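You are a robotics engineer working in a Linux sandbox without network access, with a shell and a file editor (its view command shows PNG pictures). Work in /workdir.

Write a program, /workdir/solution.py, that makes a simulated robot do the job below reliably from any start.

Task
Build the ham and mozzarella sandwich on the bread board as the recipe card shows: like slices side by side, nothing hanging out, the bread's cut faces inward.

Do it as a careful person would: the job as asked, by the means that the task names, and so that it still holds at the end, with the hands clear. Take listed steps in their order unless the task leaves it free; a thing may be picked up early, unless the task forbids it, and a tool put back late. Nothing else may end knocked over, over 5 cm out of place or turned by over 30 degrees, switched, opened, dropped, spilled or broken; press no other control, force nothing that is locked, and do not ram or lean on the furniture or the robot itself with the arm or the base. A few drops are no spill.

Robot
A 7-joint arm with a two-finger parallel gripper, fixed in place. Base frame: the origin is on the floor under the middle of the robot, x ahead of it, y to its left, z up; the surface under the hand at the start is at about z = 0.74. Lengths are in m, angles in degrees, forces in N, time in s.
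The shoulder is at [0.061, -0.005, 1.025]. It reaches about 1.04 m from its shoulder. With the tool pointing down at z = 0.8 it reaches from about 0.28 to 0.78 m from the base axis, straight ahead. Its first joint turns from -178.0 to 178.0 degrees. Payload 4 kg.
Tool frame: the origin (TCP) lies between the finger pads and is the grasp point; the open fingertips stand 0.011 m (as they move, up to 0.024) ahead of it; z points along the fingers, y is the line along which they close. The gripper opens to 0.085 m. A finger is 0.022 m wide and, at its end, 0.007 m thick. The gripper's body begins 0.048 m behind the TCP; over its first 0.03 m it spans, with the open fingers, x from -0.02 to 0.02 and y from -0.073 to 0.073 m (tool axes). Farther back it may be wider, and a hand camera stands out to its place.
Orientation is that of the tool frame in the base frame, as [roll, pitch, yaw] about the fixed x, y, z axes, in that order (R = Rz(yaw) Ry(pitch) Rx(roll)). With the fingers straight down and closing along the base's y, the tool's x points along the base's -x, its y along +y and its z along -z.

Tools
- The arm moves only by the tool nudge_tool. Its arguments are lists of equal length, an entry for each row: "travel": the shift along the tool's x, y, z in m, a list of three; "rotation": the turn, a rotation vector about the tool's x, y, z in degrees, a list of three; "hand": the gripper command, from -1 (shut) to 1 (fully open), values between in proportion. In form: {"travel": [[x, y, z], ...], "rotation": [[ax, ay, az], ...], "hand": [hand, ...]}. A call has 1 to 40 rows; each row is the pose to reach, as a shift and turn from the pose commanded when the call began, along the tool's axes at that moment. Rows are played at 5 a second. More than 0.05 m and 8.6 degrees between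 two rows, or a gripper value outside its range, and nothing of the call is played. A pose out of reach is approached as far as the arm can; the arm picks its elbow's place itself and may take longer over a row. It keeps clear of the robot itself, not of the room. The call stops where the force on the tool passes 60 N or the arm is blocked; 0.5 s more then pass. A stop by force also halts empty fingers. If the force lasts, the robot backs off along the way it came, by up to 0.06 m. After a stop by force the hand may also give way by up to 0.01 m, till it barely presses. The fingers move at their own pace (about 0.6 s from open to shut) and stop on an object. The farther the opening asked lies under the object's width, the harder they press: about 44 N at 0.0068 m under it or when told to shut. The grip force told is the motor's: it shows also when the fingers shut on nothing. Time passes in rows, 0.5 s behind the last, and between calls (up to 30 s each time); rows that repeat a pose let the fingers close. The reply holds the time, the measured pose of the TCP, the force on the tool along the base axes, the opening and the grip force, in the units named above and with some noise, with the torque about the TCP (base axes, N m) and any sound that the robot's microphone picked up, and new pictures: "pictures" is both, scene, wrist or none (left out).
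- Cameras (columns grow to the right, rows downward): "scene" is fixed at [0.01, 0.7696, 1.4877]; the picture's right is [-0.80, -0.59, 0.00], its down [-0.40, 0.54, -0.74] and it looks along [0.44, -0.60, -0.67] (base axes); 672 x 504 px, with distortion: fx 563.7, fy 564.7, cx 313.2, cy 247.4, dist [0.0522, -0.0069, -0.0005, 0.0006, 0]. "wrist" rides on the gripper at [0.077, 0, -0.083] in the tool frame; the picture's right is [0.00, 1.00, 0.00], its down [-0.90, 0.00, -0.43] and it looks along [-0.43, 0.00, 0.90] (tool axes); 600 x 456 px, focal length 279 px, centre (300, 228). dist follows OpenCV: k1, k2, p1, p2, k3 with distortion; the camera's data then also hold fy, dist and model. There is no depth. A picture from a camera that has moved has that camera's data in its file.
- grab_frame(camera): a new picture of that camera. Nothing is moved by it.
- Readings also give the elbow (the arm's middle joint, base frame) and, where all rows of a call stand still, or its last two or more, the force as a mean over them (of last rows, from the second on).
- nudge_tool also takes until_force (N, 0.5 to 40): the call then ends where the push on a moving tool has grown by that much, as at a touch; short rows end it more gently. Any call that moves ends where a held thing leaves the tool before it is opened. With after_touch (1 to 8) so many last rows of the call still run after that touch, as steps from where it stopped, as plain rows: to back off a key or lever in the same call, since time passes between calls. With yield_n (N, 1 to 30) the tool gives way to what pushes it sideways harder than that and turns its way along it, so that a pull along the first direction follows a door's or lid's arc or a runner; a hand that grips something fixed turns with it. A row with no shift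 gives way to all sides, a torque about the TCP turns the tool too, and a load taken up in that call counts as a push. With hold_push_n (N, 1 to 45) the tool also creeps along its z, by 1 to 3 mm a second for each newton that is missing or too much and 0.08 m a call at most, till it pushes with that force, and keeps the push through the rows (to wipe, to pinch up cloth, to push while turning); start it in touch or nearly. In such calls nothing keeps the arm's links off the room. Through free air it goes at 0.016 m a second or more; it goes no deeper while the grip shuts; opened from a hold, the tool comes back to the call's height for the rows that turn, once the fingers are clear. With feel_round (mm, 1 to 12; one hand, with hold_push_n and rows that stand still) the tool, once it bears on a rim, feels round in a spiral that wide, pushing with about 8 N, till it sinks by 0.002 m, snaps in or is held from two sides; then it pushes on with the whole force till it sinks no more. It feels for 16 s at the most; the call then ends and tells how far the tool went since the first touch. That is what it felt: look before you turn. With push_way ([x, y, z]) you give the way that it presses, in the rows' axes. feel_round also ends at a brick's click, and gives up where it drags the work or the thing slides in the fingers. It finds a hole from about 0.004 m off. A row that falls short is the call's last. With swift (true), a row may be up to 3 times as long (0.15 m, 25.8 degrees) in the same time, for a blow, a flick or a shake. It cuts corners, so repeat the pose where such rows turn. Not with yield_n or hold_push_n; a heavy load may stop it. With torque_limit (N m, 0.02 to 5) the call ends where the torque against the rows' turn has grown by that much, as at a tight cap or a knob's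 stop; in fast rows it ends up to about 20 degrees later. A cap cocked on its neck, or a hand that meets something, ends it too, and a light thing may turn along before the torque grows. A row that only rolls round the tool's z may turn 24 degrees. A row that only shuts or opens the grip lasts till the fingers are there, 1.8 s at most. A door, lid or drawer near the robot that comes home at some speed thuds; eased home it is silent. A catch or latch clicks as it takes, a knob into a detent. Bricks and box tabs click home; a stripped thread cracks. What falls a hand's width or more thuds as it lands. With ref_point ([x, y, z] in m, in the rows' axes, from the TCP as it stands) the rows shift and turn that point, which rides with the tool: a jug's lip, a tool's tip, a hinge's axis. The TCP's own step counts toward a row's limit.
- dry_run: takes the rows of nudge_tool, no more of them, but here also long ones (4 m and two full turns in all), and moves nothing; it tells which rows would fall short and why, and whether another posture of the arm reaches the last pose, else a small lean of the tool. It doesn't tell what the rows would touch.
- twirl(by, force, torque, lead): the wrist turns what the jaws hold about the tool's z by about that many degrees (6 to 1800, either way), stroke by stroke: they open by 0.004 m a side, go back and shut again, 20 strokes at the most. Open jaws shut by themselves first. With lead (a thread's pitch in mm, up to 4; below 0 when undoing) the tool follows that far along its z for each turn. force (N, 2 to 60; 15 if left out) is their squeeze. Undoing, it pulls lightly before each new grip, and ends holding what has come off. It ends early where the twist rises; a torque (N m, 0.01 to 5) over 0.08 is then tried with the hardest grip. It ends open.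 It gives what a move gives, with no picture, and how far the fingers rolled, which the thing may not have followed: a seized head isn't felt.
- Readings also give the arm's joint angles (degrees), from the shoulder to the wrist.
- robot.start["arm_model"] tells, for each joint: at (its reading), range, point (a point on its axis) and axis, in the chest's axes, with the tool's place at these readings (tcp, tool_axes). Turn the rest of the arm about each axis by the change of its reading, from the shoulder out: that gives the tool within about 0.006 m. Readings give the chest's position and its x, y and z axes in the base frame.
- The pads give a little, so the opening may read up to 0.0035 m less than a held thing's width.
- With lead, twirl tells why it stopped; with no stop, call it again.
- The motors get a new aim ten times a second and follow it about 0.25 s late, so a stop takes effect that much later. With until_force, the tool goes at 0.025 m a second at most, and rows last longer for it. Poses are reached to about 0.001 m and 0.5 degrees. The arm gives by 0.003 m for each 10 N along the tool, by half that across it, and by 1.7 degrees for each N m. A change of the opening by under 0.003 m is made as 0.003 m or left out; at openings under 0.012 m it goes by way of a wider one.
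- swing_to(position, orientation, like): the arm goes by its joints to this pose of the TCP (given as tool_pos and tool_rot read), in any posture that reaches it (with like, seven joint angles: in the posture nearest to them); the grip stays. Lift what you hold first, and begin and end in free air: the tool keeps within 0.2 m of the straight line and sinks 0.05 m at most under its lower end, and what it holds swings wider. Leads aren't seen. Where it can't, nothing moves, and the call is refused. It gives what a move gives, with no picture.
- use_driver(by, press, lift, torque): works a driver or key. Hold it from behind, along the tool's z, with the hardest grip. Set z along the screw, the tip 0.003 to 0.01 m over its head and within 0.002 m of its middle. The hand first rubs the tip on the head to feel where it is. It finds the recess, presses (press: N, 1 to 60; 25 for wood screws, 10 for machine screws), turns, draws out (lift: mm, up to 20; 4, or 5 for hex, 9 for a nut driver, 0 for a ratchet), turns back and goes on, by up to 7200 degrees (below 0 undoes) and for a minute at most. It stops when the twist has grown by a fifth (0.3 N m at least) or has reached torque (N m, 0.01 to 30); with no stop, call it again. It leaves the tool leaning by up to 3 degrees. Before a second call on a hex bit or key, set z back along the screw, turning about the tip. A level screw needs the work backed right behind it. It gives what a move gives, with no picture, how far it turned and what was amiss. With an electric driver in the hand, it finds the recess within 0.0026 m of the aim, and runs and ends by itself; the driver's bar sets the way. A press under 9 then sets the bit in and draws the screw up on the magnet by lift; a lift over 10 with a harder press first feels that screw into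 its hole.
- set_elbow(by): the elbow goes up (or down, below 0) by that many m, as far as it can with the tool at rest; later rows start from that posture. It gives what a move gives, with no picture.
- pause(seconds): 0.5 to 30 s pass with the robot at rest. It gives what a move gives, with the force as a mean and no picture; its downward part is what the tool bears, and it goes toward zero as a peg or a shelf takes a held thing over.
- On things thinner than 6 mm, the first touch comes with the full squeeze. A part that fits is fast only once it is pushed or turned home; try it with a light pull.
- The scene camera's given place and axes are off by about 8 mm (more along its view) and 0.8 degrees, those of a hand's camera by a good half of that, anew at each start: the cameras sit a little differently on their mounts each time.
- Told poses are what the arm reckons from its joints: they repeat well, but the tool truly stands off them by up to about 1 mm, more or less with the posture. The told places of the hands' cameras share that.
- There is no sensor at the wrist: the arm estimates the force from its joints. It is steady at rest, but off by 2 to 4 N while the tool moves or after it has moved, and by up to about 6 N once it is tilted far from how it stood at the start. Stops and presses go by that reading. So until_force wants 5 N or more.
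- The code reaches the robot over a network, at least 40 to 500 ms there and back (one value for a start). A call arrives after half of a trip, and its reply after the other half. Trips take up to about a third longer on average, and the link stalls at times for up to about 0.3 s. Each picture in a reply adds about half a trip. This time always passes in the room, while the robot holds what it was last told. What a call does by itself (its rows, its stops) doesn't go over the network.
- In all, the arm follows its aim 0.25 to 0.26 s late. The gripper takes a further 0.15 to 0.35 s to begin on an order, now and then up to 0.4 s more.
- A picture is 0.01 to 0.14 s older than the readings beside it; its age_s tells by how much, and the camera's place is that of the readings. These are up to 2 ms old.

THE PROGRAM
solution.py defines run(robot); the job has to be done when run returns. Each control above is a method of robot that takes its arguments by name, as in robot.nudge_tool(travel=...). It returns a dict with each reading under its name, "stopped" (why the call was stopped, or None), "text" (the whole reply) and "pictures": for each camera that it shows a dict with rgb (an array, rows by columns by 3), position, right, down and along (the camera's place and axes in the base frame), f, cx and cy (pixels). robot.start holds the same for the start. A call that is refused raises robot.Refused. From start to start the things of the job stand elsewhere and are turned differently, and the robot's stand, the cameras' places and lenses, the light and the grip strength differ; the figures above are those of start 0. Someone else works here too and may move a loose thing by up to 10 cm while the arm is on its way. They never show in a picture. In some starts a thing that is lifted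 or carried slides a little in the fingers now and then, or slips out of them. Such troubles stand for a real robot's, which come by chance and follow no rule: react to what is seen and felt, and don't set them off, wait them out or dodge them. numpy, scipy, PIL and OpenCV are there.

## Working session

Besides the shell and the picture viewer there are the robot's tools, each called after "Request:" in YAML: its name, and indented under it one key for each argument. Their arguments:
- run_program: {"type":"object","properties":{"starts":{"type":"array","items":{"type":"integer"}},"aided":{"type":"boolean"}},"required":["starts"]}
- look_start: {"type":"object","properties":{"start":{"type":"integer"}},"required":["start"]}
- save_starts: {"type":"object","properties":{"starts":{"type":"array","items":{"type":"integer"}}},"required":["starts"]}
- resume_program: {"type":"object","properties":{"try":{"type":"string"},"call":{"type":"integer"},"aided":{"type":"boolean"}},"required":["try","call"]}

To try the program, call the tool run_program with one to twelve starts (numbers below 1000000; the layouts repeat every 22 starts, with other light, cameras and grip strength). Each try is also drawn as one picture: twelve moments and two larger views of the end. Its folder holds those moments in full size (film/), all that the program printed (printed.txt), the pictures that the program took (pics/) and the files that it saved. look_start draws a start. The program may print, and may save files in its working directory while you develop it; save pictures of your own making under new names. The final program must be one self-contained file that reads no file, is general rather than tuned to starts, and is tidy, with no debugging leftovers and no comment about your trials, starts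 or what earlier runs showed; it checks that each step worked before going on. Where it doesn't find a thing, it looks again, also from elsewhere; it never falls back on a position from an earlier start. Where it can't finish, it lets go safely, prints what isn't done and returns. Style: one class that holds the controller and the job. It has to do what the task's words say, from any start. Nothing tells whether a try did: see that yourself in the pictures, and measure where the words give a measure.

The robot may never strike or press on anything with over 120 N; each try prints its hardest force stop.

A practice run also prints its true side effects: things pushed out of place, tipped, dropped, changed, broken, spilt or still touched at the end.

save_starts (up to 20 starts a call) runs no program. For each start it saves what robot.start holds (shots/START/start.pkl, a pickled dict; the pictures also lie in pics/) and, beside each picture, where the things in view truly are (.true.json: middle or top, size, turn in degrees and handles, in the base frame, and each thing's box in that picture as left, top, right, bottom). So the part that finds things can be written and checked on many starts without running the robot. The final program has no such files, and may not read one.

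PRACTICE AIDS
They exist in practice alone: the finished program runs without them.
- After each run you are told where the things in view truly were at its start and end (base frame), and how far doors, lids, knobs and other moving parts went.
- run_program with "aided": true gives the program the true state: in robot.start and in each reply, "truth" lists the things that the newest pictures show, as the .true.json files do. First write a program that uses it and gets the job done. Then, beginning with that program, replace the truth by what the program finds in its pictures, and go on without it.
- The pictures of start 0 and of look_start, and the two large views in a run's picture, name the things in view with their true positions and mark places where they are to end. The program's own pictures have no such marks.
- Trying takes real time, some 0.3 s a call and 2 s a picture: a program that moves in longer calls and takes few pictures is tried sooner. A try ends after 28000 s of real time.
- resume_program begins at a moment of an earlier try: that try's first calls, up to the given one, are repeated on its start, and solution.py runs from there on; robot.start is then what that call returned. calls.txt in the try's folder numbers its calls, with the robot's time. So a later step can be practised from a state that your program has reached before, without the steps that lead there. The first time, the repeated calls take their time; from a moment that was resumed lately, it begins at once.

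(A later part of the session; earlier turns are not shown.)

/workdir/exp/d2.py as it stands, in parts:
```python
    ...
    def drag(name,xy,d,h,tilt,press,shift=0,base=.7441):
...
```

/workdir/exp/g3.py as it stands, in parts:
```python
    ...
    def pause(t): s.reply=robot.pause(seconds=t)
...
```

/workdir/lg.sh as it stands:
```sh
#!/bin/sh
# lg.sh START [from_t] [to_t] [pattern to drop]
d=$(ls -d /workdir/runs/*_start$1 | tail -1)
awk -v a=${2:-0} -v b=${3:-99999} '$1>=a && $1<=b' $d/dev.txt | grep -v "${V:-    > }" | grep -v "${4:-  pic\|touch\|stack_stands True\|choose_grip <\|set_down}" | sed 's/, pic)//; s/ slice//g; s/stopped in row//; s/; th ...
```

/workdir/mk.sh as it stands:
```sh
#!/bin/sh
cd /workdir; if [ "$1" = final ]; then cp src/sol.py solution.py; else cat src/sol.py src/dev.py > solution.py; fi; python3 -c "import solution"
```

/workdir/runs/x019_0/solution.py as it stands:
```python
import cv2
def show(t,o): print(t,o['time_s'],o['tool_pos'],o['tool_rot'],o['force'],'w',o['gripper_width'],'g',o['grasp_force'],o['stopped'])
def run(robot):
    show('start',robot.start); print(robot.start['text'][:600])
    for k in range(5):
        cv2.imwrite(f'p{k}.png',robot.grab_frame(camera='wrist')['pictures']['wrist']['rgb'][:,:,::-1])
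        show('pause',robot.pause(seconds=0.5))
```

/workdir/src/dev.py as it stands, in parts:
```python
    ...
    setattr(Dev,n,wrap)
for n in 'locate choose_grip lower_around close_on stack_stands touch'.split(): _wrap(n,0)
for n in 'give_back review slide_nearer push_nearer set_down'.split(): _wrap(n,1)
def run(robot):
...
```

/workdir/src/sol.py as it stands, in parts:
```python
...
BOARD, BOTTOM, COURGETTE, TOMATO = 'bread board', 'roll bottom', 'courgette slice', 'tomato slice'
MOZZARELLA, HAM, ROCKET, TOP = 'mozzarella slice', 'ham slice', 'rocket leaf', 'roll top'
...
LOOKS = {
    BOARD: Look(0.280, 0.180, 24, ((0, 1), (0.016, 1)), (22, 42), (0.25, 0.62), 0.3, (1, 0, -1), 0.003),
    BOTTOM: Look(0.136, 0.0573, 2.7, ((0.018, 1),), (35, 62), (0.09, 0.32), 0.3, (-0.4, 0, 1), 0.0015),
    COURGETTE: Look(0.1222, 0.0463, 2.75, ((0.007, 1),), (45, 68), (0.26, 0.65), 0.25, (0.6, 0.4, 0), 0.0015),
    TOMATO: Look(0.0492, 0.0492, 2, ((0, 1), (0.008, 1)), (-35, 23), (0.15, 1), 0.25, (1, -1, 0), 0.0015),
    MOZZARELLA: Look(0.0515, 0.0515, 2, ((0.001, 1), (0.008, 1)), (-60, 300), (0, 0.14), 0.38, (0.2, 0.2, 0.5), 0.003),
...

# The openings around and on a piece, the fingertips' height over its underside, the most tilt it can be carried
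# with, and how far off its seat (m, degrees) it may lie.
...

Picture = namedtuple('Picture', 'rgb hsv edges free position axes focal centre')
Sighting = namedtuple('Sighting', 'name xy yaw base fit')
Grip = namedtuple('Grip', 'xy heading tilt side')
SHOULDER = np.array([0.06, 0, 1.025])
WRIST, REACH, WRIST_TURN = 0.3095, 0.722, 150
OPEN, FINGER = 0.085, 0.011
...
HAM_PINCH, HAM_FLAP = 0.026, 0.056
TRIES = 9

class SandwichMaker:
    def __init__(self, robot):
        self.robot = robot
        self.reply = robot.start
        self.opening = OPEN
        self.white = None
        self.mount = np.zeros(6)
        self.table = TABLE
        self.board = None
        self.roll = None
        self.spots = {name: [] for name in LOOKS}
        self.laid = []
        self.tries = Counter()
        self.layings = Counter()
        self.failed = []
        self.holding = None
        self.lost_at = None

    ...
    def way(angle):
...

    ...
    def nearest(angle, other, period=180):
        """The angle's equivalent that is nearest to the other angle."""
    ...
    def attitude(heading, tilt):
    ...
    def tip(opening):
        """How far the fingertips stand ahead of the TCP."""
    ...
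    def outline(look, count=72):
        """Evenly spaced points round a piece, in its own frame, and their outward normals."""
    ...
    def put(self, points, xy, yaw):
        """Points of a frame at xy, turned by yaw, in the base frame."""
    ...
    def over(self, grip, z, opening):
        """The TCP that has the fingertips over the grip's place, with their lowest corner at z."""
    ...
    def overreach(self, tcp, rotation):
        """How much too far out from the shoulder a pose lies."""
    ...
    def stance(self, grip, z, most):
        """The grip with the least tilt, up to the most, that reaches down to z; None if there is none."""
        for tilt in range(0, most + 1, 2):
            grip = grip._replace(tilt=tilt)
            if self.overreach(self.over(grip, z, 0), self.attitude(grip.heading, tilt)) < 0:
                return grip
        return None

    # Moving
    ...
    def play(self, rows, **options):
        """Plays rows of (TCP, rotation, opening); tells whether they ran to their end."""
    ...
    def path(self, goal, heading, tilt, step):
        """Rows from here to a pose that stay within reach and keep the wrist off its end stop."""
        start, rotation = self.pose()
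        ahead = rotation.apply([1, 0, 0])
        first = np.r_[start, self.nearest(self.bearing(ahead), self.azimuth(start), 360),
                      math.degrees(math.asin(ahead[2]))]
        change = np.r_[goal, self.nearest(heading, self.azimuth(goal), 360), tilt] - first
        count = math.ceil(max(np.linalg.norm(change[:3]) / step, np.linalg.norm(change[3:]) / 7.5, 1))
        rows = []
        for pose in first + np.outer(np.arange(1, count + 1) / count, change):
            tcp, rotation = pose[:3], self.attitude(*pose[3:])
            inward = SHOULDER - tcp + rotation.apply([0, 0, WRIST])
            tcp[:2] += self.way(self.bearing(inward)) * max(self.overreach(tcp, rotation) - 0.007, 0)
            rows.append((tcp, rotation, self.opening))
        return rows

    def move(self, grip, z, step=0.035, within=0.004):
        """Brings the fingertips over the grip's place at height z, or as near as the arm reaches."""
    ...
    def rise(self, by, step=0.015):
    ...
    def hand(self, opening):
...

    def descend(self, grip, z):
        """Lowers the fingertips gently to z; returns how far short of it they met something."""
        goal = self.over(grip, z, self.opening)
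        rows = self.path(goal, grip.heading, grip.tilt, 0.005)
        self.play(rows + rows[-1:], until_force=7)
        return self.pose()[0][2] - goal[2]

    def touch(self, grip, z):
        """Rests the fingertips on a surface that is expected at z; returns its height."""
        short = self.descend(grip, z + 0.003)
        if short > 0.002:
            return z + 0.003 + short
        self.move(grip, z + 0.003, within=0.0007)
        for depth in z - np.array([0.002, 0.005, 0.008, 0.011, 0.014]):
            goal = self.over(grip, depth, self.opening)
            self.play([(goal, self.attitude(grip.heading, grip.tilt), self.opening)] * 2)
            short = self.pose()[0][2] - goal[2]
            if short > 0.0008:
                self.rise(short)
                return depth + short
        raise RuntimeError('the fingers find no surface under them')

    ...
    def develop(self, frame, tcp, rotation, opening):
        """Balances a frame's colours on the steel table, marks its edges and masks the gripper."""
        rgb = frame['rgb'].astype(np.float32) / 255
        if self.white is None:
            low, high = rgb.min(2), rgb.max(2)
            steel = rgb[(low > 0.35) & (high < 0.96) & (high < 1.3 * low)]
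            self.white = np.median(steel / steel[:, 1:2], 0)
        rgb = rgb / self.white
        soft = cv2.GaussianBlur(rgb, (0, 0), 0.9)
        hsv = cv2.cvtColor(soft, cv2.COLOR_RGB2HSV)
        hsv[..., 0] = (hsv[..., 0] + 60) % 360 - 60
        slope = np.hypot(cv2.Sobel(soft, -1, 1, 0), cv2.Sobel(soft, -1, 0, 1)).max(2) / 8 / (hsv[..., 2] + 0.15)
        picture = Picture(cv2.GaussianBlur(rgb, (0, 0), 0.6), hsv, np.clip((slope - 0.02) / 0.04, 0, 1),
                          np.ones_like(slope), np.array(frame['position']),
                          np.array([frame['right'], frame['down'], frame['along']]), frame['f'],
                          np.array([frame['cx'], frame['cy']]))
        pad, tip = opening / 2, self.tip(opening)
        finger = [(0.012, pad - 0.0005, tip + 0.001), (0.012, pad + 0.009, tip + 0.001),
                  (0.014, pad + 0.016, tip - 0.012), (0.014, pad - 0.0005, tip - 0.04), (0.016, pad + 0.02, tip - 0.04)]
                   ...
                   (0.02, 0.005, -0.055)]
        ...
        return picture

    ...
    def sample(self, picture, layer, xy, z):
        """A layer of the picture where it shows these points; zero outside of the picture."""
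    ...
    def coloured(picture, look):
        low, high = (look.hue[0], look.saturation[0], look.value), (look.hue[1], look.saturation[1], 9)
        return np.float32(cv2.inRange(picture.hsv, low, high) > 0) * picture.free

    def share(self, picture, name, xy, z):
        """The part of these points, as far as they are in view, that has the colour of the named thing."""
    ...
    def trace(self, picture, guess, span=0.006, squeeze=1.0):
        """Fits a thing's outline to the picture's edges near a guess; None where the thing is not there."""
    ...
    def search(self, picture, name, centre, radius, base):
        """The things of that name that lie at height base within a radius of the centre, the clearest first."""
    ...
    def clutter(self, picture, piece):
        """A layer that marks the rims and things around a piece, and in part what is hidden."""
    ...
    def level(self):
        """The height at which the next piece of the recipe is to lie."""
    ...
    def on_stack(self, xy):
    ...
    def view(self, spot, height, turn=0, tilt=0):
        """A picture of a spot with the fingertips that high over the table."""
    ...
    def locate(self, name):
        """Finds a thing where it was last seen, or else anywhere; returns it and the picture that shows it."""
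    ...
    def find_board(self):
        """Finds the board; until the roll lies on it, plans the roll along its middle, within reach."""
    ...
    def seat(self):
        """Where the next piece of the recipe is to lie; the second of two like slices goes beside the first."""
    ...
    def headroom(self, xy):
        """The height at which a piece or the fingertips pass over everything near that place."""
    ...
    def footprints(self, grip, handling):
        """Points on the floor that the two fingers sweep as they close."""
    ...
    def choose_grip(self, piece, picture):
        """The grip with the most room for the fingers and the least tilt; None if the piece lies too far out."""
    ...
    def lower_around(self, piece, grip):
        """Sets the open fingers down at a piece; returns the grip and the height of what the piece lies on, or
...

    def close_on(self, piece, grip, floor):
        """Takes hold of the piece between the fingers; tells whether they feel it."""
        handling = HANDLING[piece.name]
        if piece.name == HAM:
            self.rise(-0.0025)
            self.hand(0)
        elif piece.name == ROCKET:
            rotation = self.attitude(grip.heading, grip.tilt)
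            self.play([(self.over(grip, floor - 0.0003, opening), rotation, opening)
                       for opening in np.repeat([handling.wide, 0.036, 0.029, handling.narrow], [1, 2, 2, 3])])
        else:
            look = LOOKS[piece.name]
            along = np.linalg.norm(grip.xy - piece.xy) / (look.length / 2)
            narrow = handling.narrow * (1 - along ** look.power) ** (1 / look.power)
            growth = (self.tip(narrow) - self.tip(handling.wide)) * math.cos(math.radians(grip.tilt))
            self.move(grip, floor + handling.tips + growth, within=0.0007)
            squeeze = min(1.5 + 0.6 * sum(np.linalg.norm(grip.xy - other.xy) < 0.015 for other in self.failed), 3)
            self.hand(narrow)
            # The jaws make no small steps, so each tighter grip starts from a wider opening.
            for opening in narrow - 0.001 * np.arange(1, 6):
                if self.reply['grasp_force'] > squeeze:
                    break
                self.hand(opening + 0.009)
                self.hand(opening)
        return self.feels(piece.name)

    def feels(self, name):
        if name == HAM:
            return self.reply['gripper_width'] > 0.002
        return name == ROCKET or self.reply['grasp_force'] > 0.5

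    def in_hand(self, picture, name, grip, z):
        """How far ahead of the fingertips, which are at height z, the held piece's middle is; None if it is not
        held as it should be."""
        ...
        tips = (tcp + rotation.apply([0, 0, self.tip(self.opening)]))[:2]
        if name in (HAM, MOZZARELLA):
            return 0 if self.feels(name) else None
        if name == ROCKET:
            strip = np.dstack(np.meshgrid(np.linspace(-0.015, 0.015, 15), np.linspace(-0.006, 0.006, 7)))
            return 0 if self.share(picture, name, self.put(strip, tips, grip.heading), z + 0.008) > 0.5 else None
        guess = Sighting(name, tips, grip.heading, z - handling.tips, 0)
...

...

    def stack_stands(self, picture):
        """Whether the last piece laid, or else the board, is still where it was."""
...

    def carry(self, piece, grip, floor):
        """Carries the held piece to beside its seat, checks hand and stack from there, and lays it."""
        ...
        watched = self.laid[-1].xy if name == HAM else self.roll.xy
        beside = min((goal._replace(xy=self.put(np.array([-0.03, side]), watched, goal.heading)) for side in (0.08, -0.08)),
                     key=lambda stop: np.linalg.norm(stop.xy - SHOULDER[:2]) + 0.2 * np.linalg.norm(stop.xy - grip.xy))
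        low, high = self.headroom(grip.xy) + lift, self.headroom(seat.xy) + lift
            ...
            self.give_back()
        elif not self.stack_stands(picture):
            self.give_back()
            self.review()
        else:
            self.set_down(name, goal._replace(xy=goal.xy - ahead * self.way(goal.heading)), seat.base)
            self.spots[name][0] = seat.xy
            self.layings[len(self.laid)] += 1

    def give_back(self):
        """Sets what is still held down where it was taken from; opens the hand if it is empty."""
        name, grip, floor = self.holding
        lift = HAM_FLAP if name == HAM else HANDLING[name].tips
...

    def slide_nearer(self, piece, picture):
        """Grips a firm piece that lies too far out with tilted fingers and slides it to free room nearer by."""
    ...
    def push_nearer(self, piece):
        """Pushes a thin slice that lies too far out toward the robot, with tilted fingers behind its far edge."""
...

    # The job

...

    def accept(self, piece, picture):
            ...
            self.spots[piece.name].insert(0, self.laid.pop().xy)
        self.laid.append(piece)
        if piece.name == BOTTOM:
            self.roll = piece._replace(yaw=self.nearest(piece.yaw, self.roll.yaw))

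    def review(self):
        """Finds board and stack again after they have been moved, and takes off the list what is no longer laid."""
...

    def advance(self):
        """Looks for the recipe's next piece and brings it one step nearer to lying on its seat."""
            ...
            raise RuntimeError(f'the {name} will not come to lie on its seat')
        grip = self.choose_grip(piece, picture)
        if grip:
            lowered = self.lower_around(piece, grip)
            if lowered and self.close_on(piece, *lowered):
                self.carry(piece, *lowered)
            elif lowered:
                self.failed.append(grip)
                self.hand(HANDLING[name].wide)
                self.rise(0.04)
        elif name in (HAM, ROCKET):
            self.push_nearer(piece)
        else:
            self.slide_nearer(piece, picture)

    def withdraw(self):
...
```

View /workdir/my/a.png

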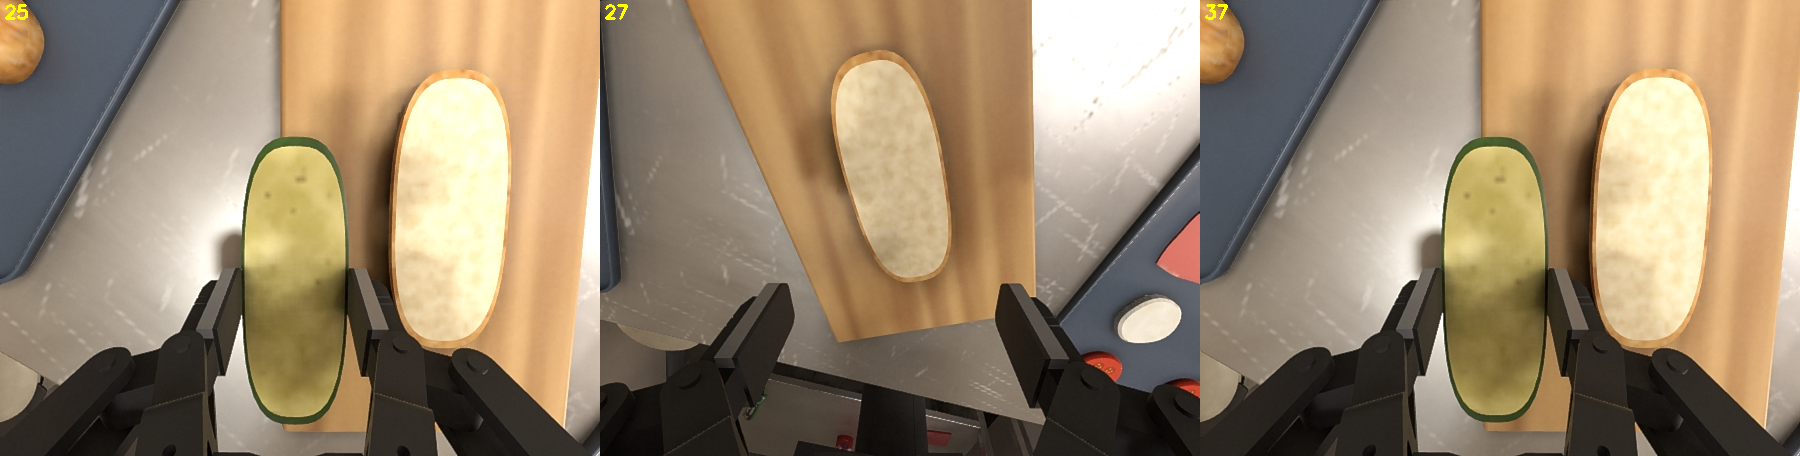

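```bash
cd /workdir && cp src/sol.py src/sol_020.py && python3 - <<'E'
s=open('src/sol.py').read()
def rep(a,b):
    global s
    assert s.count(a)==1,(s.count(a),a); s=s.replace(a,b)
def between(a,b,new):
    global s
    i=s.index(a); j=s.index(b,i); s=s[:i]+new+s[j:]
between("# The openings around and on a piece","Picture = namedtuple",'''# The openings around and on a piece, by how much a grip is tightened, the fingertips' height over its underside, the
# most tilt it can be carried with, and how far off its seat (m, degrees) it may lie.
Handling = namedtuple('Handling', 'height wide narrow notch tips tilt off askew')
HANDLING = {
    BOTTOM: Handling(0.018, 0.072, 0.053, 0.001, 0.0075, 20, 0.030, 20),
    COURGETTE: Handling(0.007, 0.062, 0.0469, 0.0003, 0.001, 28, 0.005, 5),
    TOMATO: Handling(0.008, 0.066, 0.045, 0.001, 0.001, 20, 0.005, 90),
    MOZZARELLA: Handling(0.0085, 0.066, 0.0482, 0.001, 0.001, 20, 0.005, 90),
    HAM: Handling(0.002, 0.028, 0, 0, 0, 0, 0.010, 18),
    ROCKET: Handling(0.003, 0.044, 0.016, 0.002, 0, 0, 0.008, 20),
    TOP: Handling(0.025, 0.074, 0.052, 0.001, 0.0015, 0, 0.005, 5),
}

''')
rep("'rgb hsv edges free position","'rgb hsv glare edges free position")
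rep("TRIES = 9","TRIES = 12")
rep("        self.failed = []\n","        self.failed = []\n        self.reviewed = False\n")
rep('''        for tilt in range(0, most + 1, 2):
            grip = grip._replace(tilt=tilt)
            if self.overreach(self.over(grip, z, 0), self.attitude(grip.heading, tilt)) < 0:
                return grip
        return None
''','''        for tilt in range(grip.tilt, most + 1, 2):
            grip = grip._replace(tilt=tilt)
            if self.overreach(self.over(grip, z, 0), self.attitude(grip.heading, tilt)) < 0:
                return grip
        return None
''')
rep("WRIST, REACH, WRIST_TURN = 0.3095, 0.722, 150","WRIST, REACH, WRIST_TURN = 0.3095, 0.716, 150")
rep("self.overreach(tcp, rotation) - 0.007, 0)","self.overreach(tcp, rotation) - 0.013, 0)")
rep('''    def descend(self, grip, z):''','''    def squeeze(self):
        """Waits until the jaws, which may swing on a soft piece, are at rest; returns their mean force."""
        readings = []
        for _ in range(12):
            readings = readings[-2:] + [(self.reply['gripper_width'], self.reply['grasp_force'])]
            if len(readings) == 3 and np.ptp(readings, 0)[0] < 0.0009:
                break
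            self.reply = self.robot.pause(seconds=0.5)
        return np.mean(readings, 0)[1]

    def descend(self, grip, z):''')
rep("for depth in z - np.array([0.002, 0.005, 0.008, 0.011, 0.014]):","for depth in z - np.arange(0.0018, 0.016, 0.0016):")
rep('''        picture = Picture(cv2.GaussianBlur(rgb, (0, 0), 0.6), hsv, np.clip((slope - 0.02) / 0.04, 0, 1),
                          np.ones_like(slope), np.array(frame['position']),
''','''        picture = Picture(cv2.GaussianBlur(rgb, (0, 0), 0.6), hsv, np.median(frame['rgb'], 2) > 240,
                          np.clip((slope - 0.02) / 0.04, 0, 1), np.ones_like(slope), np.array(frame['position']),
''')
rep('''        low, high = (look.hue[0], look.saturation[0], look.value), (look.hue[1], look.saturation[1], 9)
        return np.float32(cv2.inRange(picture.hsv, low, high) > 0) * picture.free
''','''        """Where a picture has a thing's colour; a pale thing may also be washed out by glare."""
        low, high = (look.hue[0], look.saturation[0], look.value), (look.hue[1], look.saturation[1], 9)
        return ((cv2.inRange(picture.hsv, low, high) > 0) | picture.glare & (look.saturation[0] < 0.1)) * picture.free
''')
between("    def close_on(self","    def in_hand(self",'''    def close_on(self, piece, grip, floor):
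        """Takes hold of the piece between the fingers; tells whether they feel it."""
        handling = HANDLING[piece.name]
        narrow = handling.narrow - handling.notch * bool(self.failed)
        if piece.name == HAM:
            self.rise(-0.0025)
            self.hand(0)
            return self.feels(HAM)
        if piece.name == ROCKET:
            rotation = self.attitude(grip.heading, grip.tilt)
            self.play([(self.over(grip, floor - 0.0003, opening), rotation, opening)
                       for opening in np.repeat(np.linspace(handling.wide, narrow, 5), [1, 1, 1, 1, 3])])
            return True
        growth = (self.tip(narrow) - self.tip(handling.wide)) * math.cos(math.radians(grip.tilt))
        self.move(grip, floor + handling.tips + growth, within=0.0007)
        if piece.name == COURGETTE:
            # It dents easily, so the jaws first only centre it.
            self.hand(handling.narrow + 0.001)
        for opening in narrow - handling.notch * np.arange(12):
            # The jaws make no small steps, so a tighter grip starts from a wider opening.
            if self.opening < opening + 0.004:
                self.hand(opening + 0.007)
            self.hand(opening)
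            if self.squeeze() > 0.45:
                return True
        return False

    def feels(self, name):
        if name == HAM:
            return self.reply['gripper_width'] > 0.0012
        return name == ROCKET or self.reply['grasp_force'] > 0.6 or self.squeeze() > 0.25

''')
rep('''        if name in (HAM, MOZZARELLA):
            return 0 if self.feels(name) else None
        if name == ROCKET:
            strip = np.dstack(np.meshgrid(np.linspace(-0.015, 0.015, 15), np.linspace(-0.006, 0.006, 7)))
''','''        if not self.feels(name):
            return None
        if name in (HAM, MOZZARELLA):
            return 0
        if name == ROCKET:
            strip = np.dstack(np.meshgrid(np.linspace(-0.024, -0.004, 11), np.linspace(-0.004, 0.004, 5)))
''')
between("    def stack_stands(self","    def carry(self",'''    def stands(self, picture, thing):
        """Whether a thing is still where it was."""
        again = self.trace(picture, thing)
        if thing.name == BOARD or again and thing.name not in (HAM, ROCKET):
            return bool(again) and np.linalg.norm(again.xy - thing.xy) < 0.005
        inside = self.put(self.outline(LOOKS[thing.name])[0] * 0.5, thing.xy, thing.yaw)
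        return self.share(picture, thing.name, inside, thing.base + HANDLING[thing.name].height) > 0.7

    def bare(self, picture):
        """The part of the roll's place where the board shows."""
        shape = self.outline(LOOKS[BOTTOM])[0]
        inside = self.put(np.vstack([shape * 0.4, shape * 0.8]), self.roll.xy, self.roll.yaw)
        return self.share(picture, BOARD, inside, self.level())

    def stack_stands(self, picture):
        return self.stands(picture, self.laid[-1]) if self.laid else self.bare(picture) > 0.7

''')
rep('''        beside = min((goal._replace(xy=self.put(np.array([-0.03, side]), watched, goal.heading)) for side in (0.08, -0.08)),
                     key=lambda stop:''','''        stops = self.put(np.array([[-0.03, 0.08], [-0.03, -0.08]]), watched, goal.heading)
        beside = min((goal._replace(xy=xy) for xy in stops),
                     key=lambda stop:''')
rep('''        elif not self.stack_stands(picture):
            self.give_back()
            self.review()
''','''        elif not self.reviewed and not self.stack_stands(picture):
            self.give_back()
            self.review()
''')
rep('''            self.layings[len(self.laid)] += 1
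''','''            self.layings[len(self.laid)] += 1
            self.failed, self.reviewed = [], False
            if not self.stands(self.view(seat.xy, 0.09), self.board):
                self.spots[name][0] = self.follow_board(seat).xy
''')
between("    def slide_nearer(self","    # The job",'''    def drag(self, piece):
        """Presses lightly on a piece that lies too far out or hemmed in and draws it to free room within reach."""
        handling, azimuth = HANDLING[piece.name], self.azimuth(piece.xy)
        top = piece.base + handling.height
        grip = self.stance(Grip(piece.xy + 0.01 * self.way(azimuth), azimuth, 10, 0), top, 50)
        if not grip:
            raise RuntimeError(f'the {piece.name} lies out of reach')
        picture = self.view(piece.xy - 0.03 * self.way(azimuth), 0.16)
        again = self.trace(picture, piece)
        if not again and piece.name not in (HAM, ROCKET) or again and np.linalg.norm(again.xy - piece.xy) > 0.008:
            return
        clutter, (shape, outward) = self.clutter(picture, piece), self.outline(LOOKS[piece.name])
        aslant = self.nearest(azimuth - piece.yaw, 0) if piece.name == COURGETTE else 0

        def cost(option):
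            shift, turn = option
            later = Grip(piece.xy + shift, self.nearest(piece.yaw + turn, azimuth), handling.tilt * 0.75, 0)
            border = np.array([self.put(shape + outward * 0.007, piece.xy + shift * part, piece.yaw + turn * part)
                               for part in (0.5, 0.75, 1, 1)])
            blocked = sum(self.sample(picture, clutter, points, piece.base).sum() * weight
                          for points, weight in ((border, 0.006), (self.footprints(later, handling), 0.002)))
            excess = self.overreach(self.over(later, piece.base, 0), self.attitude(later.heading, later.tilt))
            return blocked + 15 * max(excess + 0.006, 0) + np.linalg.norm(shift) + abs(turn) / 1000

        shift, turn = min(((distance * self.way(veer), np.clip(aslant, -most, most)) for most in (0, 10, 20)
                           for distance in np.arange(0.02, 0.12, 0.01) for veer in range(0, 360, 12)), key=cost)
        goal = grip._replace(xy=piece.xy + shift + 0.01 * self.way(azimuth + turn), heading=azimuth + turn)
        self.opening = 0.018
        self.move(grip, max(self.headroom(grip.xy), top + 0.012))
        top = self.touch(grip, top)
        self.rise(-0.0015)
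        if piece.name in (HAM, ROCKET):
            self.play(self.path(self.over(goal, top, self.opening), goal.heading, goal.tilt, 0.004), hold_push_n=4)
        else:
            self.move(goal, top - 0.0005, step=0.006)
        self.rise(0.03)
        self.spots[piece.name][0], self.failed = piece.xy + shift, []

''')
rep('''        self.laid.append(piece)
''','''        self.laid.append(piece)
        self.failed = []
''')
between("    def review(self","    def advance(self",'''    def move_along(self, before, after, piece):
        """Notes that the stack has moved as a thing did; returns where that leaves a piece on it."""
        turn = self.nearest(after.yaw - before.yaw, 0)
        piece, self.roll, *self.laid = (
            part._replace(xy=self.put(part.xy - before.xy, after.xy, turn), yaw=part.yaw + turn)
            for part in [piece, self.roll] + self.laid)
        return piece

    def follow_board(self, piece):
        """Finds the board again and notes how it has moved; returns where that leaves a piece on it."""
        before, (self.board, _) = self.board, self.locate(BOARD)
        if np.linalg.norm(self.board.xy - before.xy) < 0.004:
            return piece
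        return self.move_along(before, self.board, piece)

    def review(self):
        """Finds board and stack again after they have been moved, and takes off the list what is no longer laid."""
        self.reviewed = True
        if not self.laid:
            self.find_board()
            return
        self.follow_board(self.roll)
        while self.laid:
            last, picture = self.laid[-1], self.view(self.roll.xy, 0.13)
            if self.stack_stands(picture):
                return
            moved = self.bare(picture) > 0.15 and self.search(picture, last.name, last.xy, 0.11, last.base)
            if moved:
                self.move_along(last, min(moved, key=lambda piece: np.linalg.norm(piece.xy - last.xy)), last)
                return
            self.spots[last.name].insert(0, self.laid.pop().xy)

''')
rep('''        grip = self.choose_grip(piece, picture)
        if grip:
            lowered = self.lower_around(piece, grip)
            if lowered and self.close_on(piece, *lowered):
                self.carry(piece, *lowered)
            elif lowered:
                self.failed.append(grip)
                self.hand(HANDLING[name].wide)
                self.rise(0.04)
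        elif name in (HAM, ROCKET):
            self.push_nearer(piece)
        else:
            self.slide_nearer(piece, picture)
''','''        grip = self.choose_grip(piece, picture)
        if not grip or len(self.failed) >= 2 + 2 * (name == HAM) and not self.on_stack(piece.xy):
            self.drag(piece)
            return
        lowered = self.lower_around(piece, grip)
        if lowered and self.close_on(piece, *lowered):
            self.carry(piece, *lowered)
        elif lowered:
            self.failed.append(grip)
            self.hand(HANDLING[name].wide)
            self.rise(0.04)
''')
open('src/sol.py','w').write(s)
d=open('src/dev.py').read()
d=d.replace("'locate choose_grip lower_around close_on stack_stands touch'","'locate choose_grip lower_around close_on stands squeeze touch'").replace("'give_back review slide_nearer push_nearer set_down'","'give_back review drag follow_board move_along set_down'")
open('src/dev.py','w').write(d)
E
sed -i 's/stack_stands True/stands True/' lg.sh; ./mk.sh; grep -n "0.7, 0, 0.045" src/sol.py
```

```text
489:            excess = np.clip(np.linalg.norm(ends - SHOULDER[:2], axis=1).max() - 0.7, 0, 0.045)
```

```bash
cd /workdir && wc -l src/sol.py
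```

```text
875 src/sol.py
```

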